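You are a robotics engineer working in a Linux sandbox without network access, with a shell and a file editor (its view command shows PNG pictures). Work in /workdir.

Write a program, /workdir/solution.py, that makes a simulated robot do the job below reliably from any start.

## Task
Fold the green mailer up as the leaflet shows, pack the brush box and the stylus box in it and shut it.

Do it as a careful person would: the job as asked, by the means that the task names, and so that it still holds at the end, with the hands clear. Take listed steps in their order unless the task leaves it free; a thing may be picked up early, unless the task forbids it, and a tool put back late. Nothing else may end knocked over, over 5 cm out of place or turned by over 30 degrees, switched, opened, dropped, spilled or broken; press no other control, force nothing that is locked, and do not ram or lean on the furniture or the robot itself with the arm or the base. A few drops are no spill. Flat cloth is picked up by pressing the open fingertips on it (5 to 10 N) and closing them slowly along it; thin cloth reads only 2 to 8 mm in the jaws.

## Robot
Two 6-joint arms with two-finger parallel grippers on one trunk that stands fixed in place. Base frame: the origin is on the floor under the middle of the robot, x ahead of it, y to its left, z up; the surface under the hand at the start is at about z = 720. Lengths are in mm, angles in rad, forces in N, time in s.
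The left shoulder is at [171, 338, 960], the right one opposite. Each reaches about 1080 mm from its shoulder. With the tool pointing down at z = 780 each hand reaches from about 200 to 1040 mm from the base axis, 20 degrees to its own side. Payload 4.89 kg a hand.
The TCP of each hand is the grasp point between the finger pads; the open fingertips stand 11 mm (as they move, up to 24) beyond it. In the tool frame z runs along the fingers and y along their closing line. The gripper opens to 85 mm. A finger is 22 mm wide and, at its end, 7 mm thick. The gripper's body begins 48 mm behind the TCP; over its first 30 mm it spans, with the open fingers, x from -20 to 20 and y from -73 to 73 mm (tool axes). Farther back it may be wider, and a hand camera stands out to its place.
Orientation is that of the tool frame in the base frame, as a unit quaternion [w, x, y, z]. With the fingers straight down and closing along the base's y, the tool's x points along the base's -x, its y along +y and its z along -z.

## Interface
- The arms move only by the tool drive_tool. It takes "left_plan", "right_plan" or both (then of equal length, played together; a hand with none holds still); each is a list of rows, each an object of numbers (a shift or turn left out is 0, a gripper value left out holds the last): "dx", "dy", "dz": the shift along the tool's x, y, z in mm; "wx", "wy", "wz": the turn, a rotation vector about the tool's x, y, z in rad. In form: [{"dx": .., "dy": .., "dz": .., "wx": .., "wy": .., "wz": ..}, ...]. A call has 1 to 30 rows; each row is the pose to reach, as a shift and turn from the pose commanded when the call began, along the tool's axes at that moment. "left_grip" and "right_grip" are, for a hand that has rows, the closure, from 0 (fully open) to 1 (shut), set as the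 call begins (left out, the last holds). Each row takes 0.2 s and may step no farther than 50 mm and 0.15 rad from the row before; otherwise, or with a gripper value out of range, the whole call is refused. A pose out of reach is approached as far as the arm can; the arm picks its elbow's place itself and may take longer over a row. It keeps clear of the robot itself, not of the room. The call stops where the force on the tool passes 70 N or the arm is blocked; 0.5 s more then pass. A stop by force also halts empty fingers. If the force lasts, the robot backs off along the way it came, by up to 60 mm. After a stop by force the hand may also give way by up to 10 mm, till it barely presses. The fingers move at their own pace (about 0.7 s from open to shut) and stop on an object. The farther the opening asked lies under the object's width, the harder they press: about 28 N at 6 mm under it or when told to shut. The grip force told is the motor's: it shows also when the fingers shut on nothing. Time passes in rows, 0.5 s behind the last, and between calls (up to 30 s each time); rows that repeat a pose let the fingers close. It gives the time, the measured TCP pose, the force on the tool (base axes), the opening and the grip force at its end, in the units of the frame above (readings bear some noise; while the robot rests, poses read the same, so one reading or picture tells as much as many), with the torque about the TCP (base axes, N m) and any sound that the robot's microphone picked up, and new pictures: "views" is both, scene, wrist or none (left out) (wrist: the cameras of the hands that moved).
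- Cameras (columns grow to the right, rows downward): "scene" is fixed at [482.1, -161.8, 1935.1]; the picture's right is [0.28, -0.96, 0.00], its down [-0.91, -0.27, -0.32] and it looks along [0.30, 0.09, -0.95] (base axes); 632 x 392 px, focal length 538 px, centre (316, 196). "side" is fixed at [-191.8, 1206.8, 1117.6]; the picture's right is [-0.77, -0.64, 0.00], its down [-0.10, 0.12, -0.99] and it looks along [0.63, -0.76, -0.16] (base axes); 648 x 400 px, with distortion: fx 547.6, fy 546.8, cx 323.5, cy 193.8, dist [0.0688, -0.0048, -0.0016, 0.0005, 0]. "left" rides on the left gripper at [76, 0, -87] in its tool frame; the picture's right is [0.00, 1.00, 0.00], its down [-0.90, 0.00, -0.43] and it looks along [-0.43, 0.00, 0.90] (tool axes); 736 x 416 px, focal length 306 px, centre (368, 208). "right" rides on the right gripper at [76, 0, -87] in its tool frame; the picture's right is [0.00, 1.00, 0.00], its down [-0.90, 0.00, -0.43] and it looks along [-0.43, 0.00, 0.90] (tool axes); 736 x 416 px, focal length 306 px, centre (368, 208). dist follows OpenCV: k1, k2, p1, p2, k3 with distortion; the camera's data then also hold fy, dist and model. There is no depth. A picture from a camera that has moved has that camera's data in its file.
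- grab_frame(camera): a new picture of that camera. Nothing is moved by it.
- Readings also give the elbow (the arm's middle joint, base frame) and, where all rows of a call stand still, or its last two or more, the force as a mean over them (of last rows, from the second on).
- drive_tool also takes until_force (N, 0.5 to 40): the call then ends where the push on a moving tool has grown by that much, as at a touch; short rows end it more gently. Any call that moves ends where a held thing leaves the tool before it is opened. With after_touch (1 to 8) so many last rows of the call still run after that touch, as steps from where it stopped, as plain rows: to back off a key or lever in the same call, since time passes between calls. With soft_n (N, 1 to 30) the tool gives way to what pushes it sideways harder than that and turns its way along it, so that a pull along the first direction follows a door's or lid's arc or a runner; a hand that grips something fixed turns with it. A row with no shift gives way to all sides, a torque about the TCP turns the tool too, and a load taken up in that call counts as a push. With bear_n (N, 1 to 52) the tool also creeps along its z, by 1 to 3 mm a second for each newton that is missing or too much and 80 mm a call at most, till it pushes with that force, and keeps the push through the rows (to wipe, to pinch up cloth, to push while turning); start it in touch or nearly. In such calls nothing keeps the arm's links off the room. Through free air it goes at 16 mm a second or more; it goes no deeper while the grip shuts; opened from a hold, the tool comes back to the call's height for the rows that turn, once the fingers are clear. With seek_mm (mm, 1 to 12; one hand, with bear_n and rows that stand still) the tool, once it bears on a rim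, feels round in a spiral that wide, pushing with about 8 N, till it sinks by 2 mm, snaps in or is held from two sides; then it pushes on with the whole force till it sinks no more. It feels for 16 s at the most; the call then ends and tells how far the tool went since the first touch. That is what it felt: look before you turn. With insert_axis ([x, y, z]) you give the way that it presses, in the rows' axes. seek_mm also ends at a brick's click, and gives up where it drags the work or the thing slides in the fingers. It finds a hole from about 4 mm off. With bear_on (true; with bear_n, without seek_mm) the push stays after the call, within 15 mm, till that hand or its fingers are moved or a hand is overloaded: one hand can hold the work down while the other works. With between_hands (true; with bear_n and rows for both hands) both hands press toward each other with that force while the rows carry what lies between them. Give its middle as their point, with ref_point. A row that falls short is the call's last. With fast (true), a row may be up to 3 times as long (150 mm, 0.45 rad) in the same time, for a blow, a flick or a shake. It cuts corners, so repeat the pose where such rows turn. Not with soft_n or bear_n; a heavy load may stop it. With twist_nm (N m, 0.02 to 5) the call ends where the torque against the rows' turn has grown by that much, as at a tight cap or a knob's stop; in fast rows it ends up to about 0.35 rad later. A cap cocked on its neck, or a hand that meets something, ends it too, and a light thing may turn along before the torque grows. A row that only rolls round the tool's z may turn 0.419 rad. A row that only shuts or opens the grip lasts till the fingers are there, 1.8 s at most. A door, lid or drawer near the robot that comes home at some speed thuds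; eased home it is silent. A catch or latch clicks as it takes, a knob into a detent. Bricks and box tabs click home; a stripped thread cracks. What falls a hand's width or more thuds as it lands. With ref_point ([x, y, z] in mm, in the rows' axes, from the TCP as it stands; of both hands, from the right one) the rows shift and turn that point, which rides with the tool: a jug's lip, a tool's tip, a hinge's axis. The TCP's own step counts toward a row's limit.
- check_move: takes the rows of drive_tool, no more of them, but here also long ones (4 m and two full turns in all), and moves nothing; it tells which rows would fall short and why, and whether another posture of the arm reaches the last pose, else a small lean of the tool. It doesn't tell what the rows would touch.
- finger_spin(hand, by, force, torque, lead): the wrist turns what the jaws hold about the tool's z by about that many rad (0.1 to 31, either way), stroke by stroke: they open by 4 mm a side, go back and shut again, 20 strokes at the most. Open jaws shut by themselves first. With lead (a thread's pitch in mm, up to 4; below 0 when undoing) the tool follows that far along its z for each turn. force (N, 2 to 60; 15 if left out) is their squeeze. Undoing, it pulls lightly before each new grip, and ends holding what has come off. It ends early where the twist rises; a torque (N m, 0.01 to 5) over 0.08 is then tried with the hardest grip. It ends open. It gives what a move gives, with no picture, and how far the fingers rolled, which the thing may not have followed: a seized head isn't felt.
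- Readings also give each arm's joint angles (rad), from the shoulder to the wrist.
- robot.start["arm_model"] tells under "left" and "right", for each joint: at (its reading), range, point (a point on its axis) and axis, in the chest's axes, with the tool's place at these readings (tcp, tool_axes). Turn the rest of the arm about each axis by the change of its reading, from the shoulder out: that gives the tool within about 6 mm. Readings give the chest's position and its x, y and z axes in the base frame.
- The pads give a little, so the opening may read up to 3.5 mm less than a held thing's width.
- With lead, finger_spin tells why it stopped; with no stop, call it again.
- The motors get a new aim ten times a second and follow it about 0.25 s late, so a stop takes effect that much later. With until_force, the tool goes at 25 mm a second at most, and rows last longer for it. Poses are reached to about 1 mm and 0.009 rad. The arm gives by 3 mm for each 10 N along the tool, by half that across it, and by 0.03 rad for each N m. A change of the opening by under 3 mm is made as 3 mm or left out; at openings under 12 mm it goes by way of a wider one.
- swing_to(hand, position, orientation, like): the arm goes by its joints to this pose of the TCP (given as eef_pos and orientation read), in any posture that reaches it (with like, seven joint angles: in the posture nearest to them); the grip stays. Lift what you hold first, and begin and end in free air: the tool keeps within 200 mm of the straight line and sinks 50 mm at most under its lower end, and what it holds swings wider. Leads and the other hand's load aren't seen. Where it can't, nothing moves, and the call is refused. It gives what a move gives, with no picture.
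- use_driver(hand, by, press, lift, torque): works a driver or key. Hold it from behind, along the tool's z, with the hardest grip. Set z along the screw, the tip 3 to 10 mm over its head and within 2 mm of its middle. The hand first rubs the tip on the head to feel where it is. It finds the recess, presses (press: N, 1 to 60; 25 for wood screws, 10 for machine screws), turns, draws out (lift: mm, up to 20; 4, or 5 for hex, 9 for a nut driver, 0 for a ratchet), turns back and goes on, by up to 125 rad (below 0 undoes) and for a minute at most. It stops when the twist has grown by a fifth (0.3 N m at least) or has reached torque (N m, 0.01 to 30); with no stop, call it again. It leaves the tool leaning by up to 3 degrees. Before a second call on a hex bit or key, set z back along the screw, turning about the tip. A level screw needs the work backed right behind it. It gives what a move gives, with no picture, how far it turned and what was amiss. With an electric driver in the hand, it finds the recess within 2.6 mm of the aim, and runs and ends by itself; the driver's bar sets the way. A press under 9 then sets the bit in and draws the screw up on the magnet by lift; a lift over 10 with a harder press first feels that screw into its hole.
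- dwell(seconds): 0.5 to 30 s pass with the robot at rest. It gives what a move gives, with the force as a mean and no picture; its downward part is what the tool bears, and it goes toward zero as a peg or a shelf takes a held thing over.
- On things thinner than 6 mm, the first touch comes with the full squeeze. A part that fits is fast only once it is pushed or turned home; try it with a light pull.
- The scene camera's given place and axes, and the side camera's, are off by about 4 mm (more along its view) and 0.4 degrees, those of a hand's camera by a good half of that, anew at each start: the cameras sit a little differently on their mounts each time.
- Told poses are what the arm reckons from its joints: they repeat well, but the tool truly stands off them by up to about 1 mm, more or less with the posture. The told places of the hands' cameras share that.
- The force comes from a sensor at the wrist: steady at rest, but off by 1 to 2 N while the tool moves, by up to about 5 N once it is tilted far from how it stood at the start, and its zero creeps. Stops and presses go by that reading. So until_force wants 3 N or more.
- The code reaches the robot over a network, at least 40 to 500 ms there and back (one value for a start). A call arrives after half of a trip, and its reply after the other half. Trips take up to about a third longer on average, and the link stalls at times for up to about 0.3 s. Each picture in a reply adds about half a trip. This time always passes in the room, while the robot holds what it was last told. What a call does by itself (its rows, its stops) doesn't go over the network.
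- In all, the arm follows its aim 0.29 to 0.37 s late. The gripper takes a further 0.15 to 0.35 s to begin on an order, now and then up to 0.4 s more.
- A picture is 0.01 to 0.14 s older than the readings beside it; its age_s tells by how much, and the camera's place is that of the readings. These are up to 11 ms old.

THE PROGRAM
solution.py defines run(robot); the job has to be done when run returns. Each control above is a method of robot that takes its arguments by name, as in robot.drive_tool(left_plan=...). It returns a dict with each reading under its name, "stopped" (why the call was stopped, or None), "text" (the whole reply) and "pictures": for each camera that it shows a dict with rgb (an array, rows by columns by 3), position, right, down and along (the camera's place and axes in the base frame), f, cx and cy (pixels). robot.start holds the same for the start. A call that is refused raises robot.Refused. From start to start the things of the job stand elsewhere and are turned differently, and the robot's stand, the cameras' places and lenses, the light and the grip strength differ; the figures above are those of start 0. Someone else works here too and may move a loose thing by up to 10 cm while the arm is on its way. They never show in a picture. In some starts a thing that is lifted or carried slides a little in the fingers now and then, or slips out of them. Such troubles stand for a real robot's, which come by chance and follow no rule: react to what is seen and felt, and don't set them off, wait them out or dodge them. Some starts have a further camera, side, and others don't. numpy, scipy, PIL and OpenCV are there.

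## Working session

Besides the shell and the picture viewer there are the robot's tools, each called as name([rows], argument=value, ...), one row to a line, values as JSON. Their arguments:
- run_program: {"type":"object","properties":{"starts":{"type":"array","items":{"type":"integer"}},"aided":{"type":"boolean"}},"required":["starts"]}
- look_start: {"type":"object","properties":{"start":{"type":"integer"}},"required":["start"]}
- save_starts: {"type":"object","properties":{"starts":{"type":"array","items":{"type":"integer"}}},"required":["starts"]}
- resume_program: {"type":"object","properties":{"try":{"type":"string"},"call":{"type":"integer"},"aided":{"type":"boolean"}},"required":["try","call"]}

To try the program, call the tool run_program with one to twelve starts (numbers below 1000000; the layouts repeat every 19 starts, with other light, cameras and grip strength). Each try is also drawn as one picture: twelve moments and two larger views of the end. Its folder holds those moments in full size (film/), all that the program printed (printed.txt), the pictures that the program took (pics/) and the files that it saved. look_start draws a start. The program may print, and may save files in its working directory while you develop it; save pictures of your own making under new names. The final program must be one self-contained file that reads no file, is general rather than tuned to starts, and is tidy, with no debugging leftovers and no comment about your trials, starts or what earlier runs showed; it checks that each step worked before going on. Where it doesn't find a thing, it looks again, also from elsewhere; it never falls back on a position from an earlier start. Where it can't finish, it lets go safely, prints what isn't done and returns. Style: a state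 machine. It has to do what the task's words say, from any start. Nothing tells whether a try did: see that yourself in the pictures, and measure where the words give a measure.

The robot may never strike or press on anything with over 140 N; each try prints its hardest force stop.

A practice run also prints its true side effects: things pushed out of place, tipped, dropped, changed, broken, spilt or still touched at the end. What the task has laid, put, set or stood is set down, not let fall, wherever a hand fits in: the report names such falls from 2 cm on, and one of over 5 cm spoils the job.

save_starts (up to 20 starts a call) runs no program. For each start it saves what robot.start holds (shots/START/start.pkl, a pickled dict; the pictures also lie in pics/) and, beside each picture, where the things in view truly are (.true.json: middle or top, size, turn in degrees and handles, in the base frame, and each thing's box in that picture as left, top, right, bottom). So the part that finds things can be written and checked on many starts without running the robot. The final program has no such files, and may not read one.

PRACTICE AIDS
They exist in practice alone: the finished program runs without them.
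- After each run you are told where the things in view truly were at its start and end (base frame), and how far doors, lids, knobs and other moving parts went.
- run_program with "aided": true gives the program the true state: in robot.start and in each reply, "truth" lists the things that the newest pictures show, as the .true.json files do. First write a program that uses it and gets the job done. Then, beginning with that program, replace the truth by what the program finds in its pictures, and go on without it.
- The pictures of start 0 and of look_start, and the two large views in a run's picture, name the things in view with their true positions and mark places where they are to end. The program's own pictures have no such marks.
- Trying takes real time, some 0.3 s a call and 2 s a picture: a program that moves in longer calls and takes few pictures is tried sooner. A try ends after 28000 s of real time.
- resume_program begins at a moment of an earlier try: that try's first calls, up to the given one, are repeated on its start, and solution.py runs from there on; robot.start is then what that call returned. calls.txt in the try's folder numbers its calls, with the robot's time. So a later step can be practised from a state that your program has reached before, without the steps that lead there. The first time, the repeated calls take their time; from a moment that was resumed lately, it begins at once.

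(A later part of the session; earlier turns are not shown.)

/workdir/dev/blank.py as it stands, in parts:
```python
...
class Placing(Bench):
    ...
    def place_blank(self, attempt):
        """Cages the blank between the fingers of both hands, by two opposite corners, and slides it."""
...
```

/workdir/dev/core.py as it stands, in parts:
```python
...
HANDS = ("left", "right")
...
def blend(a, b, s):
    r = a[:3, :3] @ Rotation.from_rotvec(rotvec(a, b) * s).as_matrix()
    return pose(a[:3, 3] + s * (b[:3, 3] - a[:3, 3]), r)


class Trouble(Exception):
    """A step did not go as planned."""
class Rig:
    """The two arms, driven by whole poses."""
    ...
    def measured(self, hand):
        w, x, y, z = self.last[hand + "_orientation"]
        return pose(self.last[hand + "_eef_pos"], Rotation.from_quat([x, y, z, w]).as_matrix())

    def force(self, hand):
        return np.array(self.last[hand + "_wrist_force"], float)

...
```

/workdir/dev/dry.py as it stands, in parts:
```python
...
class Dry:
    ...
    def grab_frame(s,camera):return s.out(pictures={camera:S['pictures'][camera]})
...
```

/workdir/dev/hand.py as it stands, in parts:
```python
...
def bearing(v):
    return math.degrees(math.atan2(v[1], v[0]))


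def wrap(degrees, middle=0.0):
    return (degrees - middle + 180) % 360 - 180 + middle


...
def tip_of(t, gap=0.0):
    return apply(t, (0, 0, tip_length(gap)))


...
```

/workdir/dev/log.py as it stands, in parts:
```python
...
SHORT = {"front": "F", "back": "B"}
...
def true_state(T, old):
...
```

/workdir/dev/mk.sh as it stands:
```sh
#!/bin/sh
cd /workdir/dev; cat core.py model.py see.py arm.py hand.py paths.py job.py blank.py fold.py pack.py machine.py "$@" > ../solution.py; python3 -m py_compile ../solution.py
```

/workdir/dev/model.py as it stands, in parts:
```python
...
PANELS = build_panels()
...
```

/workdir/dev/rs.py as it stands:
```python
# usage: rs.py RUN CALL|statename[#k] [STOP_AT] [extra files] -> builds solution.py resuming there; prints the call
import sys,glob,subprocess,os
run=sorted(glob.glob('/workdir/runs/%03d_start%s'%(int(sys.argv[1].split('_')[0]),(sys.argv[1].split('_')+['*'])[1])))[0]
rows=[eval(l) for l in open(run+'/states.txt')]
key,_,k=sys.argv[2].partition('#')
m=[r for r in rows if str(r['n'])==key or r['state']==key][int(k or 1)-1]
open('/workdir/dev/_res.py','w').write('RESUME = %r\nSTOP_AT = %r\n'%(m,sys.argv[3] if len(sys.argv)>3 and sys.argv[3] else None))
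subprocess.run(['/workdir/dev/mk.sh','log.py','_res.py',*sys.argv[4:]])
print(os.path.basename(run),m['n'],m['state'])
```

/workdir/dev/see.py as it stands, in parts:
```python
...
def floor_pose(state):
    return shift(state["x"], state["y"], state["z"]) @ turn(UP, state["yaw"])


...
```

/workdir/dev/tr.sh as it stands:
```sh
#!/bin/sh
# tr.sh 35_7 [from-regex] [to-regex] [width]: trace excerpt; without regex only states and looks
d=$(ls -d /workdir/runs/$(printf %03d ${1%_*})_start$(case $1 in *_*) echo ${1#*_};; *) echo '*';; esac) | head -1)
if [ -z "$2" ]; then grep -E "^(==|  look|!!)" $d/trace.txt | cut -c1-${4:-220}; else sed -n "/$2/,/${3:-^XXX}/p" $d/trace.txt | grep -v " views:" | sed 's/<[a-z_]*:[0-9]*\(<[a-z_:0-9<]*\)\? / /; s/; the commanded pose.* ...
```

run_program(starts=[20,23,24,25,27,28], aided=true)

```text
start 20: the program ran to its end; ended at 915 s after 308 calls; force stops 0; side effects: none; picture: runs/044_start20/film.png
truly, at the start (base frame, mm): green mailer middle [828.0, 85.0, 721.0], turned 84.0 degrees; brush box middle [874.0, -218.0, 729.0], turned 16.0 degrees; green mailer inside top [824.0, 85.0, 723.0], turned 84.0 degrees; stylus box middle [871.0, 349.0, 729.0], turned -108.0 degrees; sandwich press switch middle [720.0, -659.0, 928.0], turned to -7.0 degrees (shut -7.0, open 7.0); green mailer right lid wing middle [680.0, 200.0, 721.0], turned to 0.0 degrees (shut 90.0, open 0.0); green mailer tuck flap middle [594.0, 111.0, 721.0], turned to -0.0 degrees (shut 90.0, open 0.0); green mailer lid middle [669.0, 103.0, 721.0], turned to -0.0 degrees (shut 90.0, open 0.0); green mailer right back ear middle [761.0, 200.0, 721.0], turned to 0.0 degrees (shut 90.0, open 0.0); green mailer back wall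 middle [747.0, 94.0, 721.0], turned to -0.0 degrees (shut 90.0, open 0.0); green mailer right inner wall middle [848.0, 265.0, 721.0], turned to -0.0 degrees (shut 90.0, open 0.0); green mailer right wall top middle [844.0, 234.0, 721.0], turned to -0.0 degrees (shut 90.0, open 0.0); green mailer right outer wall middle [841.0, 202.0, 721.0], turned to -0.0 degrees (shut 90.0, open 0.0); green mailer left lid wing middle [658.0, 5.0, 721.0], turned to 0.0 degrees (shut 90.0, open 0.0)
truly, at the end (base frame, mm): green mailer middle [687.0, -20.0, 721.0], turned -59.0 degrees; brush box middle [714.0, -5.0, 732.0], turned 121.0 degrees; green mailer inside top [691.0, -18.0, 723.0], turned -59.0 degrees; stylus box middle [676.0, -24.0, 732.0], turned -59.0 degrees; green mailer right wall top middle [732.0, -93.0, 779.0], turned to 94.3 degrees (shut 90.0, open 0.0); green mailer left wall top middle [643.0, 52.0, 779.0], turned to 94.3 degrees (shut 90.0, open 0.0); green mailer right lid wing middle [728.0, -86.0, 757.0], turned to 88.9 degrees (shut 90.0, open 0.0); green mailer left lid wing middle [647.0, 46.0, 757.0], turned to 88.9 degrees (shut 90.0, open 0.0); green mailer right front ear middle [706.0, -108.0, 749.0], turned to 89.4 degrees (shut 90.0, open 0.0); green mailer left front ear middle [618.0, 37.0, 749.0], turned to 89.4 degrees (shut 90.0, open 0.0); green mailer right outer wall middle [733.0, -96.0, 751.0], turned to 89.5 degrees (shut 90.0, open 0.0); green mailer left outer wall middle [641.0, 55.0, 751.0], turned to 89.5 degrees (shut 90.0, open 0.0); green mailer right inner wall middle [730.0, -90.0, 751.0], turned to 85.0 degrees (shut 90.0, open 0.0); green mailer left inner wall middle [645.0, 49.0, 751.0], turned to 85.0 degrees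 (shut 90.0, open 0.0); green mailer lid middle [688.0, -20.0, 779.0], turned to 89.9 degrees (shut 90.0, open 0.0); green mailer right back ear middle [756.0, -78.0, 749.0], turned to 89.5 degrees (shut 90.0, open 0.0)
truly, parts that move: sandwich press switch turns from -7 (shut) to 7 (open) degrees: -7 at the start, -7 to -7 on the way, -7 at the end; green mailer right lid wing turns from 90 (shut) to 0 (open) degrees: 0 at the start, 0 to 91.2 on the way, 88.9 at the end; green mailer tuck flap turns from 90 (shut) to 0 (open) degrees: -0 at the start, -0 to 119.8 on the way, 89.8 at the end; green mailer lid turns from 90 (shut) to 0 (open) degrees: -0 at the start, -56.6 to 89.9 on the way, 89.9 at the end; green mailer right back ear turns from 90 (shut) to 0 (open) degrees: 0 at the start, -23.1 to 154.6 on the way, 89.5 at the end; green mailer back wall turns from 90 (shut) to 0 (open) degrees: -0 at the start, -0 to 146.2 on the way, 91.2 at the end; green mailer right inner wall turns from 90 (shut) to 0 (open) degrees: -0 at the start, -0.2 to 110.3 on the way, 85 at the end; green mailer right wall top turns from 90 (shut) to 0 (open) degrees: -0 at the start, -0.4 to 98.6 on the way, 94.3 at the end
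DONE
t915 fmax33 repeats: {'place the blank': 4}

start 23: the program ran to its end; ended at 849 s after 284 calls; force stops 0; side effects: none; picture: runs/044_start23/film.png
truly, at the start (base frame, mm): green mailer middle [786.0, -96.0, 721.0], turned 34.0 degrees; brush box middle [901.0, -335.0, 729.0], turned -25.0 degrees; green mailer inside top [784.0, -92.0, 723.0], turned 34.0 degrees; stylus box middle [900.0, 218.0, 729.0], turned -83.0 degrees; green mailer tuck flap middle [656.0, 100.0, 721.0], turned to -0.0 degrees (shut 90.0, open 0.0); green mailer left front ear middle [741.0, -221.0, 721.0], turned to -0.0 degrees (shut 90.0, open 0.0); green mailer left inner wall middle [635.0, -196.0, 721.0], turned to -0.0 degrees (shut 90.0, open 0.0); green mailer left wall top middle [662.0, -179.0, 721.0], turned to -0.0 degrees (shut 90.0, open 0.0); green mailer left outer wall middle [688.0, -161.0, 721.0], turned to -0.0 degrees (shut 90.0, open 0.0); green mailer right lid wing middle [779.0, 92.0, 721.0], turned to 0.0 degrees (shut 90.0, open 0.0); green mailer lid middle [698.0, 37.0, 721.0], turned to -0.0 degrees (shut 90.0, open 0.0); green mailer front wall middle [831.0, -162.0, 721.0], turned to 0.0 degrees (shut 90.0, open 0.0); green mailer left lid wing middle [616.0, -17.0, 721.0], turned to 0.0 degrees (shut 90.0, open 0.0); green mailer left back ear middle [653.0, -89.0, 721.0], turned to 0.0 degrees (shut 90.0, open 0.0); green mailer right back ear middle [832.0, 30.0, 721.0], turned to 0.0 degrees (shut 90.0, open 0.0); green mailer back wall middle [742.0, -29.0, 721.0], turned to -0.0 degrees (shut 90.0, open 0.0)
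truly, at the end (base frame, mm): green mailer middle [684.0, -20.0, 721.0], turned -57.0 degrees; brush box middle [712.0, -5.0, 732.0], turned 123.0 degrees; green mailer inside top [688.0, -18.0, 723.0], turned -57.0 degrees; stylus box middle [675.0, -26.0, 732.0], turned -57.0 degrees; green mailer right wall top middle [731.0, -92.0, 779.0], turned to 92.7 degrees (shut 90.0, open 0.0); green mailer left wall top middle [638.0, 51.0, 779.0], turned to 93.8 degrees (shut 90.0, open 0.0); green mailer left lid wing middle [643.0, 45.0, 758.0], turned to 88.9 degrees (shut 90.0, open 0.0); green mailer right lid wing middle [727.0, -85.0, 758.0], turned to 88.9 degrees (shut 90.0, open 0.0); green mailer left front ear middle [613.0, 35.0, 749.0], turned to 89.4 degrees (shut 90.0, open 0.0); green mailer right front ear middle [706.0, -107.0, 749.0], turned to 89.4 degrees (shut 90.0, open 0.0); green mailer left outer wall middle [636.0, 54.0, 751.0], turned to 89.5 degrees (shut 90.0, open 0.0); green mailer right outer wall middle [733.0, -94.0, 751.0], turned to 89.5 degrees (shut 90.0, open 0.0); green mailer right inner wall middle [729.0, -88.0, 751.0], turned to 86.6 degrees (shut 90.0, open 0.0); green mailer left inner wall middle [640.0, 48.0, 751.0], turned to 85.5 degrees (shut 90.0, open 0.0); green mailer lid middle [685.0, -20.0, 779.0], turned to 89.8 degrees (shut 90.0, open 0.0); green mailer right back ear middle [755.0, -76.0, 749.0], turned to 89.5 degrees (shut 90.0, open 0.0)
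truly, parts that move: green mailer tuck flap turns from 90 (shut) to 0 (open) degrees: -0 at the start, -1.3 to 119.4 on the way, 89.8 at the end; green mailer left front ear turns from 90 (shut) to 0 (open) degrees: -0 at the start, -49.3 to 156 on the way, 89.4 at the end; green mailer left inner wall turns from 90 (shut) to 0 (open) degrees: -0 at the start, -0 to 105.5 on the way, 85.5 at the end; green mailer left wall top turns from 90 (shut) to 0 (open) degrees: -0 at the start, -0 to 96.2 on the way, 93.8 at the end; green mailer left outer wall turns from 90 (shut) to 0 (open) degrees: -0 at the start, -0 to 90.5 on the way, 89.5 at the end; green mailer right lid wing turns from 90 (shut) to 0 (open) degrees: 0 at the start, 0 to 93.9 on the way, 88.9 at the end; green mailer lid turns from 90 (shut) to 0 (open) degrees: -0 at the start, -56.5 to 89.8 on the way, 89.8 at the end; green mailer front wall turns from 90 (shut) to 0 (open) degrees: 0 at the start, 0 to 152.2 on the way, 89.2 at the end
DONE
t849 fmax35 repeats: {'place the blank': 2}

start 24: the program ran to its end; ended at 937 s after 293 calls; force stops 0; side effects: none; picture: runs/044_start24/film.png
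truly, at the start (base frame, mm): green mailer middle [794.0, -18.0, 721.0], turned 179.0 degrees; brush box middle [909.0, -337.0, 729.0], turned -155.0 degrees; green mailer inside top [794.0, -22.0, 723.0], turned 179.0 degrees; stylus box middle [881.0, 214.0, 729.0], turned -87.0 degrees; green mailer tuck flap middle [791.0, -253.0, 721.0], turned to -0.0 degrees (shut 90.0, open 0.0); green mailer right lid wing middle [694.0, -176.0, 721.0], turned to 0.0 degrees (shut 90.0, open 0.0); green mailer lid middle [792.0, -177.0, 721.0], turned to -0.0 degrees (shut 90.0, open 0.0); green mailer right front ear middle [687.0, 63.0, 721.0], turned to -0.0 degrees (shut 90.0, open 0.0); green mailer right back ear middle [685.0, -96.0, 721.0], turned to 0.0 degrees (shut 90.0, open 0.0); green mailer left lid wing middle [890.0, -179.0, 721.0], turned to 0.0 degrees (shut 90.0, open 0.0); green mailer front wall middle [795.0, 62.0, 721.0], turned to 0.0 degrees (shut 90.0, open 0.0); green mailer back wall middle [793.0, -99.0, 721.0], turned to -0.0 degrees (shut 90.0, open 0.0); green mailer right inner wall middle [612.0, -16.0, 721.0], turned to -0.0 degrees (shut 90.0, open 0.0); green mailer right wall top middle [644.0, -16.0, 721.0], turned to -0.0 degrees (shut 90.0, open 0.0); green mailer right outer wall middle [676.0, -16.0, 721.0], turned to -0.0 degrees (shut 90.0, open 0.0); sandwich press switch middle [770.0, -809.0, 928.0], turned to -7.0 degrees (shut -7.0, open 7.0)
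truly, at the end (base frame, mm): green mailer middle [680.0, -18.0, 721.0], turned -58.0 degrees; brush box middle [706.0, -3.0, 732.0], turned -58.0 degrees; green mailer inside top [683.0, -16.0, 723.0], turned -58.0 degrees; stylus box middle [669.0, -23.0, 732.0], turned -59.0 degrees; green mailer left wall top middle [635.0, 54.0, 779.0], turned to 94.1 degrees (shut 90.0, open 0.0); green mailer right wall top middle [725.0, -91.0, 779.0], turned to 94.2 degrees (shut 90.0, open 0.0); green mailer left lid wing middle [640.0, 48.0, 758.0], turned to 88.9 degrees (shut 90.0, open 0.0); green mailer right lid wing middle [721.0, -84.0, 758.0], turned to 88.9 degrees (shut 90.0, open 0.0); green mailer left front ear middle [610.0, 39.0, 749.0], turned to 89.4 degrees (shut 90.0, open 0.0); green mailer right front ear middle [700.0, -106.0, 749.0], turned to 89.4 degrees (shut 90.0, open 0.0); green mailer left outer wall middle [633.0, 57.0, 751.0], turned to 89.5 degrees (shut 90.0, open 0.0); green mailer right outer wall middle [727.0, -93.0, 751.0], turned to 89.5 degrees (shut 90.0, open 0.0); green mailer left inner wall middle [637.0, 51.0, 751.0], turned to 85.2 degrees (shut 90.0, open 0.0); green mailer right inner wall middle [723.0, -87.0, 751.0], turned to 85.1 degrees (shut 90.0, open 0.0); green mailer lid middle [680.0, -18.0, 779.0], turned to 89.8 degrees (shut 90.0, open 0.0); green mailer left back ear middle [659.0, 69.0, 749.0], turned to 89.5 degrees (shut 90.0, open 0.0)
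truly, parts that move: green mailer tuck flap turns from 90 (shut) to 0 (open) degrees: -0 at the start, -0 to 121.4 on the way, 89.8 at the end; green mailer right lid wing turns from 90 (shut) to 0 (open) degrees: 0 at the start, -0.1 to 92.1 on the way, 88.9 at the end; green mailer lid turns from 90 (shut) to 0 (open) degrees: -0 at the start, -58 to 89.8 on the way, 89.8 at the end; green mailer right front ear turns from 90 (shut) to 0 (open) degrees: -0 at the start, -49.4 to 156.4 on the way, 89.4 at the end; green mailer right back ear turns from 90 (shut) to 0 (open) degrees: 0 at the start, -25.5 to 152.8 on the way, 89.5 at the end; green mailer left lid wing turns from 90 (shut) to 0 (open) degrees: 0 at the start, -0.5 to 92.8 on the way, 88.9 at the end; green mailer front wall turns from 90 (shut) to 0 (open) degrees: 0 at the start, 0 to 152.2 on the way, 89.2 at the end; green mailer back wall turns from 90 (shut) to 0 (open) degrees: -0 at the start, -0 to 147 on the way, 91.2 at the end
DONE
t937 fmax40 repeats: {'lift the front wall': 2}

start 25: the program ran to its end; ended at 795 s after 271 calls; force stops 0; side effects: none; picture: runs/044_start25/film.png
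truly, at the start (base frame, mm): green mailer middle [827.0, 71.0, 721.0], turned 106.0 degrees; brush box middle [919.0, -265.0, 729.0], turned -69.0 degrees; green mailer inside top [823.0, 70.0, 723.0], turned 106.0 degrees; stylus box middle [931.0, 275.0, 729.0], turned -87.0 degrees; green mailer tuck flap middle [601.0, 8.0, 721.0], turned to -0.0 degrees (shut 90.0, open 0.0); green mailer left lid wing middle [699.0, -66.0, 721.0], turned to 0.0 degrees (shut 90.0, open 0.0); green mailer lid middle [673.0, 28.0, 721.0], turned to -0.0 degrees (shut 90.0, open 0.0); green mailer left back ear middle [779.0, -53.0, 721.0], turned to 0.0 degrees (shut 90.0, open 0.0)
truly, at the end (base frame, mm): green mailer middle [682.0, -22.0, 721.0], turned -59.0 degrees; brush box middle [711.0, -8.0, 732.0], turned 121.0 degrees; green mailer inside top [686.0, -20.0, 723.0], turned -59.0 degrees; stylus box middle [673.0, -27.0, 732.0], turned -58.0 degrees; green mailer right wall top middle [727.0, -95.0, 779.0], turned to 90.8 degrees (shut 90.0, open 0.0); green mailer left wall top middle [638.0, 51.0, 779.0], turned to 91.4 degrees (shut 90.0, open 0.0); green mailer right front ear middle [701.0, -110.0, 749.0], turned to 89.4 degrees (shut 90.0, open 0.0); green mailer right lid wing middle [723.0, -88.0, 756.0], turned to 88.9 degrees (shut 90.0, open 0.0); green mailer left front ear middle [613.0, 35.0, 749.0], turned to 89.4 degrees (shut 90.0, open 0.0); green mailer left lid wing middle [643.0, 44.0, 756.0], turned to 88.9 degrees (shut 90.0, open 0.0); green mailer right outer wall middle [728.0, -98.0, 751.0], turned to 89.5 degrees (shut 90.0, open 0.0); green mailer right inner wall middle [725.0, -92.0, 751.0], turned to 88.5 degrees (shut 90.0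, open 0.0); green mailer left outer wall middle [636.0, 53.0, 751.0], turned to 89.5 degrees (shut 90.0, open 0.0); green mailer left inner wall middle [640.0, 47.0, 751.0], turned to 87.9 degrees (shut 90.0, open 0.0); green mailer lid middle [683.0, -22.0, 777.0], turned to 91.4 degrees (shut 90.0, open 0.0); green mailer right back ear middle [751.0, -80.0, 749.0], turned to 89.5 degrees (shut 90.0, open 0.0)
truly, parts that move: green mailer tuck flap turns from 90 (shut) to 0 (open) degrees: -0 at the start, -1.4 to 121.5 on the way, 88.3 at the end; green mailer left lid wing turns from 90 (shut) to 0 (open) degrees: 0 at the start, -0.4 to 91.6 on the way, 88.9 at the end; green mailer lid turns from 90 (shut) to 0 (open) degrees: -0 at the start, -56.8 to 91.4 on the way, 91.4 at the end; green mailer left back ear turns from 90 (shut) to 0 (open) degrees: 0 at the start, -22.3 to 154 on the way, 89.5 at the end; green mailer right back ear turns from 90 (shut) to 0 (open) degrees: 0 at the start, -22.3 to 153.5 on the way, 89.5 at the end; green mailer left front ear turns from 90 (shut) to 0 (open) degrees: -0 at the start, -48.6 to 156.2 on the way, 89.4 at the end; green mailer left wall top turns from 90 (shut) to 0 (open) degrees: -0 at the start, -0 to 97.2 on the way, 91.4 at the end; green mailer left inner wall turns from 90 (shut) to 0 (open) degrees: -0 at the start, -0 to 103.5 on the way, 87.9 at the end
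DONE
t795 fmax36 repeats: {'place the blank': 2}

start 27: the program ran to its end; ended at 854 s after 286 calls; force stops 0; side effects: none; picture: runs/044_start27/film.png
truly, at the start (base frame, mm): green mailer middle [824.0, -73.0, 721.0], turned 47.0 degrees; brush box middle [912.0, -349.0, 729.0], turned -154.0 degrees; green mailer inside top [821.0, -70.0, 723.0], turned 47.0 degrees; stylus box middle [888.0, 258.0, 729.0], turned -71.0 degrees; green mailer left inner wall middle [701.0, -206.0, 721.0], turned to -0.0 degrees (shut 90.0, open 0.0); green mailer left wall top middle [722.0, -183.0, 721.0], turned to -0.0 degrees (shut 90.0, open 0.0); green mailer left outer wall middle [744.0, -159.0, 721.0], turned to -0.0 degrees (shut 90.0, open 0.0); green mailer left front ear middle [809.0, -205.0, 721.0], turned to -0.0 degrees (shut 90.0, open 0.0); green mailer left back ear middle [693.0, -98.0, 721.0], turned to 0.0 degrees (shut 90.0, open 0.0); green mailer left lid wing middle [640.0, -36.0, 721.0], turned to 0.0 degrees (shut 90.0, open 0.0); green mailer front wall middle [883.0, -127.0, 721.0], turned to 0.0 degrees (shut 90.0, open 0.0); green mailer back wall middle [765.0, -18.0, 721.0], turned to -0.0 degrees (shut 90.0, open 0.0)
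truly, at the end (base frame, mm): green mailer middle [685.0, -21.0, 721.0], turned -58.0 degrees; brush box middle [711.0, -7.0, 732.0], turned -58.0 degrees; green mailer inside top [689.0, -19.0, 723.0], turned -58.0 degrees; stylus box middle [673.0, -27.0, 732.0], turned -58.0 degrees; green mailer left wall top middle [640.0, 51.0, 779.0], turned to 94.2 degrees (shut 90.0, open 0.0); green mailer right wall top middle [730.0, -94.0, 779.0], turned to 94.7 degrees (shut 90.0, open 0.0); green mailer left lid wing middle [645.0, 45.0, 758.0], turned to 88.9 degrees (shut 90.0, open 0.0); green mailer left front ear middle [615.0, 35.0, 749.0], turned to 89.4 degrees (shut 90.0, open 0.0); green mailer right lid wing middle [727.0, -87.0, 758.0], turned to 88.9 degrees (shut 90.0, open 0.0); green mailer right front ear middle [705.0, -109.0, 749.0], turned to 89.4 degrees (shut 90.0, open 0.0); green mailer left outer wall middle [638.0, 54.0, 751.0], turned to 89.5 degrees (shut 90.0, open 0.0); green mailer right outer wall middle [732.0, -97.0, 751.0], turned to 89.5 degrees (shut 90.0, open 0.0); green mailer left inner wall middle [642.0, 48.0, 751.0], turned to 85.1 degrees (shut 90.0, open 0.0); green mailer right inner wall middle [728.0, -90.0, 751.0], turned to 84.6 degrees (shut 90.0, open 0.0); green mailer lid middle [685.0, -21.0, 779.0], turned to 89.8 degrees (shut 90.0, open 0.0); green mailer left back ear middle [664.0, 66.0, 749.0], turned to 89.5 degrees (shut 90.0, open 0.0)
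truly, parts that move: green mailer left inner wall turns from 90 (shut) to 0 (open) degrees: -0 at the start, -0 to 109 on the way, 85.1 at the end; green mailer left wall top turns from 90 (shut) to 0 (open) degrees: -0 at the start, -0 to 96.7 on the way, 94.2 at the end; green mailer left outer wall turns from 90 (shut) to 0 (open) degrees: -0 at the start, -0 to 90.6 on the way, 89.5 at the end; green mailer left front ear turns from 90 (shut) to 0 (open) degrees: -0 at the start, -47.7 to 160.3 on the way, 89.4 at the end; green mailer left back ear turns from 90 (shut) to 0 (open) degrees: 0 at the start, -22.8 to 154.1 on the way, 89.5 at the end; green mailer left lid wing turns from 90 (shut) to 0 (open) degrees: 0 at the start, -0.4 to 92.2 on the way, 88.9 at the end; green mailer front wall turns from 90 (shut) to 0 (open) degrees: 0 at the start, 0 to 151.7 on the way, 89.1 at the end; green mailer back wall turns from 90 (shut) to 0 (open) degrees: -0 at the start, -0 to 146.1 on the way, 91.2 at the end
DONE
t854 fmax36 repeats: {'place the blank': 2, 'lift the front wall': 2}

start 28: the program ran to its end; ended at 849 s after 285 calls; force stops 0; side effects: none; picture: runs/044_start28/film.png
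truly, at the start (base frame, mm): green mailer middle [668.0, -136.0, 721.0], turned -102.0 degrees; brush box middle [853.0, -400.0, 729.0], turned -111.0 degrees; green mailer inside top [672.0, -137.0, 723.0], turned -102.0 degrees; stylus box middle [813.0, 160.0, 729.0], turned -89.0 degrees; green mailer right inner wall middle [631.0, -313.0, 721.0], turned to -0.0 degrees (shut 90.0, open 0.0); green mailer right wall top middle [637.0, -282.0, 721.0], turned to -0.0 degrees (shut 90.0, open 0.0); green mailer right front ear middle [568.0, -225.0, 721.0], turned to -0.0 degrees (shut 90.0, open 0.0); green mailer right outer wall middle [644.0, -251.0, 721.0], turned to -0.0 degrees (shut 90.0, open 0.0); green mailer right back ear middle [723.0, -257.0, 721.0], turned to 0.0 degrees (shut 90.0, open 0.0); green mailer front wall middle [589.0, -119.0, 721.0], turned to 0.0 degrees (shut 90.0, open 0.0); green mailer right lid wing middle [804.0, -264.0, 721.0], turned to 0.0 degrees (shut 90.0, open 0.0); green mailer back wall middle [747.0, -152.0, 721.0], turned to -0.0 degrees (shut 90.0, open 0.0); green mailer lid middle [824.0, -168.0, 721.0], turned to -0.0 degrees (shut 90.0, open 0.0); green mailer left front ear middle [612.0, -14.0, 721.0], turned to -0.0 degrees (shut 90.0, open 0.0)
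truly, at the end (base frame, mm): green mailer middle [667.0, -33.0, 721.0], turned -58.0 degrees; brush box middle [694.0, -18.0, 732.0], turned -58.0 degrees; green mailer inside top [671.0, -30.0, 723.0], turned -58.0 degrees; stylus box middle [657.0, -39.0, 732.0], turned -57.0 degrees; green mailer right wall top middle [712.0, -105.0, 779.0], turned to 94.3 degrees (shut 90.0, open 0.0); green mailer left wall top middle [622.0, 40.0, 779.0], turned to 94.0 degrees (shut 90.0, open 0.0); green mailer right lid wing middle [709.0, -98.0, 757.0], turned to 88.8 degrees (shut 90.0, open 0.0); green mailer right front ear middle [688.0, -120.0, 749.0], turned to 89.4 degrees (shut 90.0, open 0.0); green mailer left lid wing middle [627.0, 33.0, 757.0], turned to 88.8 degrees (shut 90.0, open 0.0); green mailer left front ear middle [597.0, 24.0, 749.0], turned to 89.4 degrees (shut 90.0, open 0.0); green mailer right outer wall middle [714.0, -108.0, 751.0], turned to 89.5 degrees (shut 90.0, open 0.0); green mailer right inner wall middle [710.0, -102.0, 751.0], turned to 85.0 degrees (shut 90.0, open 0.0); green mailer left outer wall middle [620.0, 42.0, 751.0], turned to 89.5 degrees (shut 90.0, open 0.0); green mailer lid middle [668.0, -32.0, 778.0], turned to 90.1 degrees (shut 90.0, open 0.0); green mailer left inner wall middle [624.0, 36.0, 751.0], turned to 85.3 degrees (shut 90.0, open 0.0); green mailer right back ear middle [737.0, -90.0, 749.0], turned to 89.5 degrees (shut 90.0, open 0.0)
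truly, parts that move: green mailer right inner wall turns from 90 (shut) to 0 (open) degrees: -0 at the start, -0 to 107.5 on the way, 85 at the end; green mailer right wall top turns from 90 (shut) to 0 (open) degrees: -0 at the start, -0.4 to 98.5 on the way, 94.3 at the end; green mailer right front ear turns from 90 (shut) to 0 (open) degrees: -0 at the start, -36.3 to 155.6 on the way, 89.4 at the end; green mailer right outer wall turns from 90 (shut) to 0 (open) degrees: -0 at the start, -0 to 90.5 on the way, 89.5 at the end; green mailer right back ear turns from 90 (shut) to 0 (open) degrees: 0 at the start, -24.9 to 151.9 on the way, 89.5 at the end; green mailer front wall turns from 90 (shut) to 0 (open) degrees: 0 at the start, 0 to 148.9 on the way, 89.2 at the end; green mailer right lid wing turns from 90 (shut) to 0 (open) degrees: 0 at the start, 0 to 92.2 on the way, 88.8 at the end; green mailer back wall turns from 90 (shut) to 0 (open) degrees: -0 at the start, -0 to 146.8 on the way, 91.2 at the end
DONE
t849 fmax35 repeats: {}
```

```bash
cd /workdir/dev; python3 sm.py 44 | cut -c1-330 | grep -v "calibrate\|fold the [rl].* e"; ./tr.sh 44_20 | head -12 | cut -c1-110; for s in 24 27; do ./tr.sh 44_$s "== lift the front wall #1" "== fold the front" 150 | sed 's/ L[0-9]* p\[[^]]*\]/ L/; s/ g[0-9.]*//g' | grep "lift_edge\|bear_on" | head -7; done
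```

```text
['044_start20', '044_start23', '044_start24', '044_start25', '044_start27', '044_start28']
place the blank        774(+2.3),-19(+2.5),-1(+0.1);847(-1.8),1(+0.9),-22(-0.1);847(-1.8),1(+0.8),-22(-0.1);685(-1.5),-19(+1.6),-56(-0.1) | 733(+1.0),-20(+1.3),-2(+0.5);684(-2.2),-20(-0.3),-56(+0.2) | 685(-2.8),-19(-0.8),-60(+0.2) | 768(+3.1),-20(+0.1),-2(-0.4);684(+2.0),-20(-0.4),-56(-0.3) | 764(+1.5),-20(-0.2),-2(+0.2);684(-1.
lift the lid           13(-0) | 14(+1) | 13(+1) | 13(+1) | 13(+1) | 14(+0)
lift the back wall     58(+2) | 59(+2) | 60(+1) | 58(+2) | 59(+1) | 59(+2)
lift the front wall    32(-0) | 32(-0) | 0(-2);37(+1) | 32(-1) | 0(-2);36(+1) | 31(-0)
fold the front wall    90(-1) | 90(-1) | 90(-1) | 90(-1) | 90(-1) | 88(+0)
fold the back wall     88(+4) | 88(+3) | 88(+3) | 87(+4) | 87(+3) | 88(+4)
straighten the back wa 88(+1) | 88(+0) | 89(-0) | 88(+2) | 88(-0) | 88(+0)
clear the wings of the ?(86),-9(-0) | ?(85),-9(+1) | ?(86),-8(-1) | ?(86),-7(-1) | ?(85),-8(-0) | ?(85),-8(+1)
lift the left side     43(-3) | 43(-3) | 43(-1) | 43(-3) | 43(-2) | 43(-2)
lift the right side    43(-2) | 43(-2) | 42(+0) | 42(-1) | 42(-0) | 43(-1)
lean the lid back      -32(+1) | -32(+1) | -33(+1) | -32(+1) | -32(+0) | -33(+1)
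pack the stylus box     31.9,-10.4 |  31.7,-11.6 |  31.4,-12.8 |  32.2,-11.5 |  31.8,-11. |  31.5,-11.9
fold the wings         47(+4),88(+0),88(-0) | 47(+4),88(-1),88(-11) | 46(+4),88(-0),88(-4) | 44(+4),88(-1),88(-1) | 47(+3),88(-1),88(-1) | 47(+4),88(-1),88(-1)
fold the tuck          40(+4),?(67) | 41(+5),?(65) | 41(+3),?(69) | 41(+3),?(68) | 40(+3),?(68) | 41(+3),?(68)
shut the lid           90(+2) 31.2,-11.2 | 90(+3) 31.7,-10.7 | 90(+2) 30.4,-11.6 | 91(+1) 32.1,-10.3 | 90(+2) 29.7,-13.2 | 90(+1) 30.8,-11.7
== find the mailer #1 call 0 t0
== find the boxes #1 call 0 t0
== clear the way #1 call 0 t0
== place the blank #1 call 10 t26
  look(0.1s) 11: x=828(-1.4) y=85(+2.6) yaw=84(+0.1)
  look(0.1s) 12: x=828(-0.6) y=85(+1.7) yaw=84(-0.2)
  look(0.1s) 19: x=774(+2.3) y=-19(+2.5) yaw=-1(+0.1)
== place the blank #2 call 19 t52
  look(0.1s) 20: x=774(-1.0) y=-19(-0.9) yaw=-1(-0.3)
  look(0.1s) 21: x=774(-1.4) y=-19(-0.6) yaw=-1(-0.2)
  look(0.5s) 27: x=847(-1.8) y=1(+0.9) yaw=-22(-0.1)
== place the blank #3 call 27 t74
51 t172.6 bear_on_table:1165 L f[-5.7 -7.  38.3] R5 p[  49.6 -128.8   -0.1] f[ 0.2 -2.2  6.8]
52 t174.0 lift_edge:1177 L f[-5.4 -6.8 38.3] R2 p[  49.6 -128.7   -0.1] f[-1.8 -2.2  4.4]
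53 t176.5 lift_edge:1181 L f[-5.1 -0.8 37.1] R7 p[  49.8 -120.2    0. ] f[  1.3 -15.3   5.1]
54 t177.9 lift_edge:1189 L f[-5.4 -0.6 37.3] R2 p[  50.  -119.9    1.6] f[  1.4 -12.2  -1.1]
55 t181.6 lift_edge:1190 L f[-4.9  0.3 37.4] R13 p[ 49.3 -88.   46.5] f[-0.3 -0.6 -0.2]
56 t185.6 lift_edge:1191 L f[-4.6  0.4 37.3]
57 t186.9 lift_edge:1192 L f[-5.5 -4.4 37.5] R2 p[ 49.3 -94.3  58.9] f[-0.5  0.1 -0.5]
46 t149.8 bear_on_table:1165 L f[-4.  -3.1 34.7] R5 p[  50.6 -129.1    0.1] f[-1.5 -1.5  6.4]
47 t151.0 lift_edge:1177 L f[-4.2 -3.2 35.1] R2 p[  50.7 -128.8    0.1] f[-0.4 -2.5  4.6]
48 t153.2 lift_edge:1181 L f[-4.5  2.2 34.2] R7 p[  50.5 -121.1    0.2] f[  0.2 -15.4   7.7]
49 t154.4 lift_edge:1189 L f[-4.6  2.1 34.4] R2 p[  50.9 -120.8    1.9] f[  1.4 -12.5  -0.8]
50 t157.9 lift_edge:1190 L f[-3.8  3.  33.9] R13 p[ 50.4 -88.7  46.4] f[-0.1 -0.4 -0.4]
51 t161.5 lift_edge:1191 L f[-3.6  3.3 34. ]
52 t162.7 lift_edge:1192 L f[-3.4 -0.1 34.3] R2 p[ 50.4 -95.   59. ] f[-0.8 -0.2 -0.2]
```

```bash
cd /workdir/dev && ./tr.sh 44_20 "== place the blank #2" "== place the blank #4" 175 | sed 's/ g0.[01]//g'; for s in 20 23; do ./tr.sh 44_$s "== lift the front wall #1" "== fold the front" 150 | sed 's/ L[0-9]* p\[[^]]*\]/ L/; s/ g[0-9.]*//g' | grep "lift_edge" | head -4; done
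```

```text
== place the blank #2 call 19 t52
20 t58.8 place_blank:1112 L27 p[-151.6   67.4  109.8] f[0.8 0.1 0. ] R27 p[152.1 -67.4 111.7] f[-1.3  0.5 -0.5]
  look(0.1s) 20: x=774(-1.0) y=-19(-0.9) yaw=-1(-0.3)
21 t60.7 place_blank:1112 L4 p[-152.6   67.5   44.9] f[0.8 0.  0.2] R4 p[152.3 -67.4  46.1] f[-0.2  0.2 -0.3]
  look(0.1s) 21: x=774(-1.4) y=-19(-0.6) yaw=-1(-0.2)
22 t62.1 place_blank:1118 L1 p[-152.3   67.6    8.2] f[ 0.8  0.  -0.4] R1 p[151.9 -67.4   9.5] f[-0.2  0.4 -0.3]
23 t64.0 place_blank:1125 L5 p[-146.1   62.     0. ] f[-1.6  2.6  4.3] R5 p[146.2 -62.    1.1] f[ 1.  -2.   3.4]
24 t70.9 place_blank:1126 L30 p[-82.7 151.9  -0.1] f[4.2 0.4 6. ] R30 p[ -28.7 -159.9   -0.1] f[3.1 1.1 5.3]
25 t72.6 place_blank:1126 L4 p[-120.6  150.3    0. ] f[4.1 1.  5.6] R4 p[ -65.8 -161.3    0.1] f[3.4 1.5 5.2]
26 t74.5 place_blank:1128 L5 p[-152.4   67.3  110.3] f[-0.1  0.4 -0.7] R5 p[152.2 -66.7 109.6] f[ 0.   1.2 -0.3]
  look(0.5s) 27: x=847(-1.8) y=1(+0.9) yaw=-22(-0.1)
== place the blank #3 call 27 t74
28 t78.0 place_blank:1112 L8 p[-151.8   67.5  110.2] f[ 0.3  0.1 -0.4] R8 p[152.  -67.1 112.4] f[-1.4 -0.5 -0.1]
  look(0.1s) 28: x=847(-1.3) y=1(-0.3) yaw=-21(-0.3)
29 t79.9 place_blank:1112 L4 p[-152.2   67.2   45.1] f[ 0.3  0.8 -0.1] R4 p[151.2 -65.7  47.1] f[-2.7  1.9  2.2]
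  look(0.1s) 29: x=847(-1.5) y=1(-0.3) yaw=-21(-0.3)
30 t81.3 place_blank:1118 L1 p[-152.6   67.5    8. ] f[0.5 0.9 0.1] R1 p[151.4 -63.6  15.6] f[-7.2  3.8 10. ]
31 t83.2 place_blank:1125 L5 p[-145.6   61.4    0. ] f[-2.3  1.9  3.3] R5 p[146.7 -61.2   1.4] f[ 0.9 -1.6  3.6]
32 t90.2 place_blank:1126 L30 p[-215.1   56.3    0. ] f[3.3 1.9 4.8] R30 p[ -52.5 -215.3    0. ] f[3.1 1.2 5.1]
33 t91.4 place_blank:1126 L2 p[-226.4   51.1   -0.1] f[4.  1.7 5.4] R2 p[ -63.8 -220.    -0.2] f[3.3 1.3 5.3]
34 t93.3 place_blank:1128 L5 p[-151.9   67.4  110.1] f[ 0.4  0.8 -0.5] R5 p[151.8 -67.2 109.9] f[ 0.5 -0.1 -0.9]
  look(0.5s) 35: x=847(-1.8) y=1(+0.8) yaw=-22(-0.1)
== place the blank #4 call 35 t93
75 t218.9 lift_edge:1177 L f[-6.8 -3.6 32.4] R2 p[  50.1 -129.2   -0.1] f[-0.5 -0.9  4.1]
76 t221.2 lift_edge:1181 L f[-6.9  2.  31.4] R7 p[  49.9 -121.3    0.2] f[  1.5 -18.    7.4]
77 t222.4 lift_edge:1189 L f[-6.8  2.2 31.8] R2 p[  50.4 -120.9    0.9] f[  0.9 -12.4  -0.9]
78 t225.9 lift_edge:1190 L f[-6.1  3.9 31.1] R13 p[ 51.1 -91.3  50.9] f[  1.7 -10.5  11.7]
56 t170.4 lift_edge:1177 L f[-3.6 -4.6 33.7] R2 p[  50.1 -128.4   -0.1] f[-0.8 -2.   4.1]
57 t172.6 lift_edge:1181 L f[-5.4  0.2 33.3] R7 p[  50.5 -120.7   -0.2] f[  2.3 -17.2   7.6]
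58 t173.8 lift_edge:1189 L f[-5.6  0.5 33.1] R2 p[  50.9 -120.6    0.6] f[  3.8 -14.2  -0.4]
59 t177.2 lift_edge:1190 L f[-2.7  3.4 32.5] R13 p[ 51.4 -90.3  50.7] f[  3.8 -11.9  12.7]
```

```bash
cd /workdir/dev && ls ../runs/044_start20/pics | grep png | head -30 | tr '\n' ' '; ./tr.sh 44_20 "== place the blank #4" "== calib" 175 | sed 's/ g0.[01]//g'; grep -n "moved\|someone\|Someone" -r ../runs/044_start20/*.txt | head -3; sed -n 20,36p ../runs/044_start20/calls.txt | cut -c1-100
```

```text
000_left.png 000_right.png 000_scene.png 000_side.png 001_right.png 003_right.png 014_right.png 015_left.png 015_right.png 017_left.png 017_right.png 026_left.png 026_right.png 028_left.png 028_right.png 030_left.png 030_right.png 037_left.png 037_right.png 038_scene.png 039_left.png 039_right.png 040_left.png 040_right.png 047_left.png 047_right.png 048_scene.png 049_left.png 049_right.png 050_left.png == place the blank #4 call 35 t93
36 t96.7 place_blank:1112 L8 p[-152.1   67.3  110.4] f[ 0.7  0.8 -0.7] R8 p[152.6 -67.5 112.5] f[-0.8 -1.  -0.1]
  look(0.1s) 36: x=847(-1.9) y=1(+0.1) yaw=-22(-0.2)
37 t98.7 place_blank:1112 L4 p[-152.4   67.3   44.2] f[ 0.8  1.2 -0.9] R4 p[152.3 -67.3  46.3] f[-0.4  0.1 -0.2]
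  look(0.1s) 37: x=847(-1.8) y=1(-0.1) yaw=-22(-0.2)
38 t100.2 place_blank:1118 L1 p[-152.5   67.5    8. ] f[ 0.8  0.5 -0.4] R1 p[152.  -66.6  11.4] f[-2.6  0.   3. ]
39 t102.1 place_blank:1125 L5 p[-145.6   61.8    0. ] f[-1.1  2.4  3.6] R5 p[146.4 -61.6   1.7] f[ 2.3 -2.2  4.6]
40 t109.0 place_blank:1126 L30 p[-215.1   56.2   -0.1] f[2.9 3.2 5. ] R30 p[ -51.8 -215.7    0.1] f[3.6 0.2 4.6]
41 t110.3 place_blank:1126 L2 p[-226.2   51.3    0. ] f[3.2 2.2 5.4] R2 p[ -63.5 -221.    -0.1] f[ 3.2 -0.   5.4]
42 t112.2 place_blank:1128 L5 p[-152.7   67.6  110. ] f[ 0.2  0.9 -0.6] R5 p[152.6 -67.4 110. ] f[-0.1  0.4 -0.8]
  look(0.1s) 42: x=685(-1.5) y=-19(+1.6) yaw=-56(-0.1)
== calibrate the cameras #1 call 42 t112
20 58.8 s drive_tool
21 60.7 s drive_tool
22 62.1 s drive_tool
23 64.0 s drive_tool
24 70.9 s drive_tool
25 72.6 s drive_tool
26 74.5 s drive_tool
27 74.9 s grab_frame
28 78.0 s drive_tool
29 79.9 s drive_tool
30 81.3 s drive_tool
31 83.2 s drive_tool
32 90.2 s drive_tool
33 91.4 s drive_tool
34 93.3 s drive_tool
35 93.7 s grab_frame
36 96.7 s drive_tool
```

```bash
cd /workdir/runs/044_start20/pics && python3 -c "
import cv2,numpy as np
n=['030_right','037_left','038_scene','040_right','047_left','048_scene']
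im=[cv2.resize(cv2.imread(x+'.png'),(500,290)) for x in n]
cv2.imwrite('/workdir/tmp/a.png',np.vstack([np.hstack(im[:3]),np.hstack(im[3:])]))"
```

```text
(no output)
```

View /workdir/tmp/a.png

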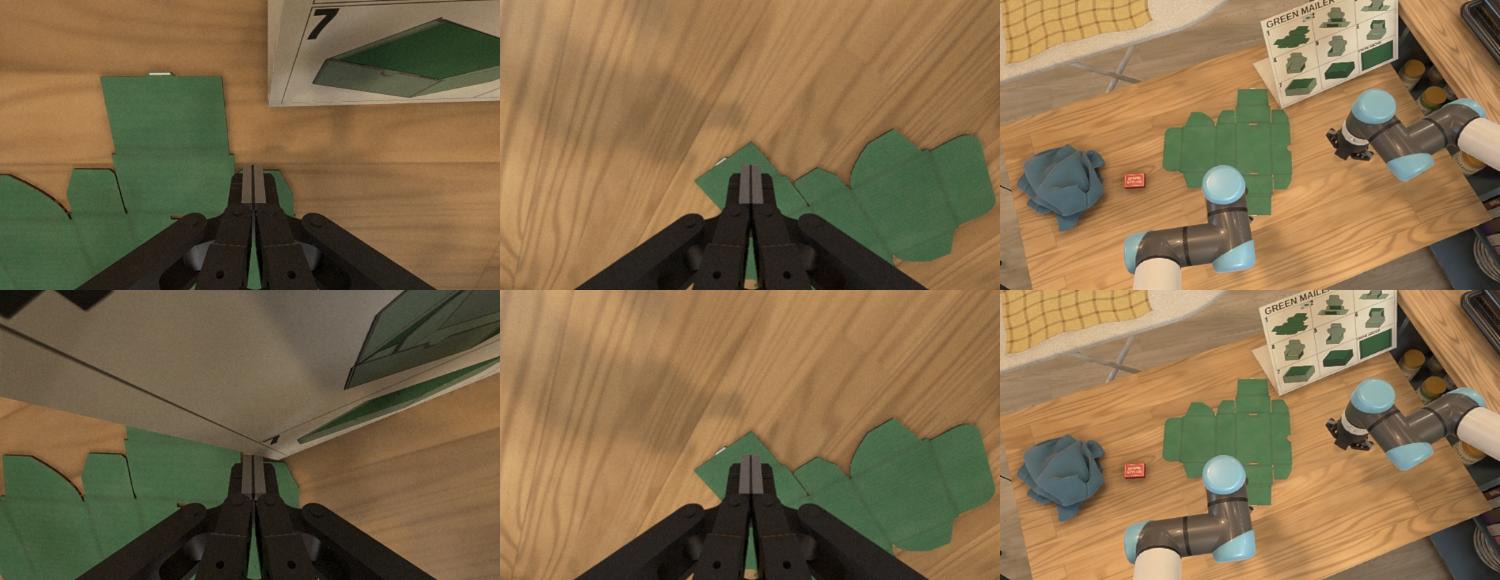

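```bash
cd /workdir/dev && cat > h1.py <<'EOF'
def HOOK(g):
    mv = Rig.move
    def where(tag):
        g.robot.T = {}; keep = g.last
        g.robot.grab_frame(camera="scene"); m = g.robot.T.get("green mailer", {})
        print(tag, "t%.0f" % g.robot.t, m.get("centre"), m.get("yaw"), m.get("tilt"), *(tip_of(g.measured(h)).round().astype(int).tolist() for h in HANDS))
    def move(left=None, right=None, step=40.0, **k):
        if step == 14:
            for i in range(0, len(left), 4):
                mv(g, left[i:i + 4], right[i:i + 4], step=14); where("drag %d" % i)
        else:
            r = mv(g, left, right, step=step, **k); where("move"); return r
    g.move = move
    g.place_blank(1)
    return True
EOF
python3 rs.py 44_20 "place the blank#2" "" h1.py; ls ../runs/044_start20/film | head -4
```

```text
044_start20 19 place the blank
00_0s.png
01_36s.png
02_64s.png
03_100s.png
```

resume_program(try="044_start20", call=19, aided=true)

```text
start 20: the program ran to its end; ended at 80 s after 21 calls; force stops 0; side effects: none; picture: runs/045_start20/film.png
truly, at the start (base frame, mm): green mailer middle [828.0, 85.0, 721.0], turned 84.0 degrees; brush box middle [874.0, -218.0, 729.0], turned 16.0 degrees; green mailer inside top [824.0, 85.0, 723.0], turned 84.0 degrees; stylus box middle [871.0, 349.0, 729.0], turned -108.0 degrees; sandwich press switch middle [720.0, -659.0, 928.0], turned to -7.0 degrees (shut -7.0, open 7.0); green mailer right lid wing middle [680.0, 200.0, 721.0], turned to 0.0 degrees (shut 90.0, open 0.0); green mailer tuck flap middle [594.0, 111.0, 721.0], turned to -0.0 degrees (shut 90.0, open 0.0); green mailer lid middle [669.0, 103.0, 721.0], turned to -0.0 degrees (shut 90.0, open 0.0); green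 mailer right back ear middle [761.0, 200.0, 721.0], turned to 0.0 degrees (shut 90.0, open 0.0); green mailer back wall middle [747.0, 94.0, 721.0], turned to -0.0 degrees (shut 90.0, open 0.0); green mailer right inner wall middle [848.0, 265.0, 721.0], turned to -0.0 degrees (shut 90.0, open 0.0); green mailer right wall top middle [844.0, 234.0, 721.0], turned to -0.0 degrees (shut 90.0, open 0.0); green mailer right outer wall middle [841.0, 202.0, 721.0], turned to -0.0 degrees (shut 90.0, open 0.0); green mailer left lid wing middle [658.0, 5.0, 721.0], turned to 0.0 degrees (shut 90.0, open 0.0)
truly, at the end (base frame, mm): green mailer middle [846.0, 1.0, 722.0], turned -21.0 degrees; brush box middle [668.0, -400.0, 729.0], turned 17.0 degrees; green mailer inside top [848.0, 5.0, 723.0], turned -21.0 degrees; stylus box middle [871.0, 349.0, 729.0], turned -108.0 degrees; green mailer left inner wall middle [678.0, 68.0, 722.0], turned to 0.0 degrees (shut 90.0, open 0.0); green mailer left wall top middle [707.0, 56.0, 722.0], turned to 0.0 degrees (shut 90.0, open 0.0); green mailer left back ear middle [775.0, 114.0, 722.0], turned to 0.0 degrees (shut 90.0, open 0.0); green mailer left outer wall middle [737.0, 45.0, 722.0], turned to -0.0 degrees (shut 90.0, open 0.0); green mailer left front ear middle [717.0, -33.0, 722.0], turned to 0.0 degrees (shut 90.0, open 0.0); green mailer front wall middle [817.0, -73.0, 722.0], turned to -0.0 degrees (shut 90.0, open 0.0); green mailer left lid wing middle [814.0, 186.0, 722.0], turned to 0.0 degrees (shut 90.0, open 0.0); green mailer right front ear middle [917.0, -111.0, 722.0], turned to 1.1 degrees (shut 90.0, open 0.0); green mailer back wall middle [876.0, 77.0, 722.0], turned to -0.0 degrees (shut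 90.0, open 0.0); green mailer lid middle [905.0, 150.0, 722.0], turned to 0.0 degrees (shut 90.0, open 0.0); green mailer tuck flap middle [932.0, 220.0, 722.0], turned to 0.0 degrees (shut 90.0, open 0.0); green mailer right outer wall middle [956.0, -42.0, 722.0], turned to 0.1 degrees (shut 90.0, open 0.0)
truly, parts that move: sandwich press switch turns from -7 (shut) to 7 (open) degrees: -7 at the start, -7 to -7 on the way, -7 at the end; green mailer right lid wing turns from 90 (shut) to 0 (open) degrees: 0 at the start, 0 to 0 on the way, 0 at the end; green mailer tuck flap turns from 90 (shut) to 0 (open) degrees: -0 at the start, -0 to -0 on the way, 0 at the end; green mailer lid turns from 90 (shut) to 0 (open) degrees: -0 at the start, -0 to -0 on the way, 0 at the end; green mailer right back ear turns from 90 (shut) to 0 (open) degrees: 0 at the start, 0 to 0 on the way, 0 at the end; green mailer back wall turns from 90 (shut) to 0 (open) degrees: -0 at the start, -0 to -0 on the way, -0 at the end; green mailer right inner wall turns from 90 (shut) to 0 (open) degrees: -0 at the start, -0.2 to -0 on the way, -0.2 at the end; green mailer right wall top turns from 90 (shut) to 0 (open) degrees: -0 at the start, -0 to 0.1 on the way, -0 at the end
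move t59 [774.0, -19.0, 722.0] -1.0 0 [624, 52, 830] [928, -85, 831]
move t61 [774.0, -19.0, 722.0] -1.0 0 [621, 51, 765] [924, -89, 766]
move t63 [774.0, -19.0, 722.0] -1.0 0 [621, 50, 728] [924, -89, 729]
move t65 [774.0, -19.0, 722.0] -1.0 0 [627, 44, 720] [918, -83, 721]
drag 0 t67 [774.0, -19.0, 722.0] -1.0 0 [630, 43, 720] [920, -82, 721]
drag 4 t69 [778.0, -17.0, 722.0] -15.0 0 [657, 83, 720] [898, -122, 720]
drag 8 t72 [812.0, 1.0, 722.0] -24.0 0 [707, 121, 720] [848, -160, 720]
drag 12 t75 [848.0, 7.0, 722.0] -25.0 0 [729, 135, 720] [779, -177, 720]
drag 16 t77 [846.0, 1.0, 722.0] -21.0 0 [654, 132, 720] [704, -180, 720]
move t79 [846.0, 1.0, 722.0] -21.0 0 [654, 141, 830] [702, -189, 830]
```

```bash
cd /workdir/dev && cat > h1.py <<'EOF'
def HOOK(g):
    mv = Rig.move
    def where(tag):
        g.robot.T = {}
        for c in ("scene", "right"): g.robot.grab_frame(camera=c)
        st = true_state(g.robot.T, g.box); Mi = np.linalg.inv(floor_pose({**g.box, **st}))
        print(tag, "%.1f" % st["yaw"], {SHORT[k]: v for k, v in st.items() if k in PANELS and abs(v) > 0.4}, *("%s lag%.0f f%s" % (tip_of(Mi @ g.measured(h)), wrap(2 * bearing((Mi @ g.measured(h))[:3, 0])) / 2, (Mi[:3, :3] @ g.force(h)).round()) for h in HANDS))
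    def move(left=None, right=None, step=40.0, **k):
        if step == 14:
            mv(g, left[:7], right[:7], step=14); where("drag")
            for i in range(7, 12):
                for s in (0.5, 1):
                    mv(g, blend(left[i - 1], left[i], s), blend(right[i - 1], right[i], s), step=14); where("%d" % i)
            raise Trouble("end")
        return mv(g, left, right, step=step, **k)
    g.move = move
    try: g.place_blank(1)
    except Trouble: pass
    return True
EOF
python3 rs.py 44_20 "place the blank#2" "" h1.py
```

```text
044_start20 19 place the blank
```

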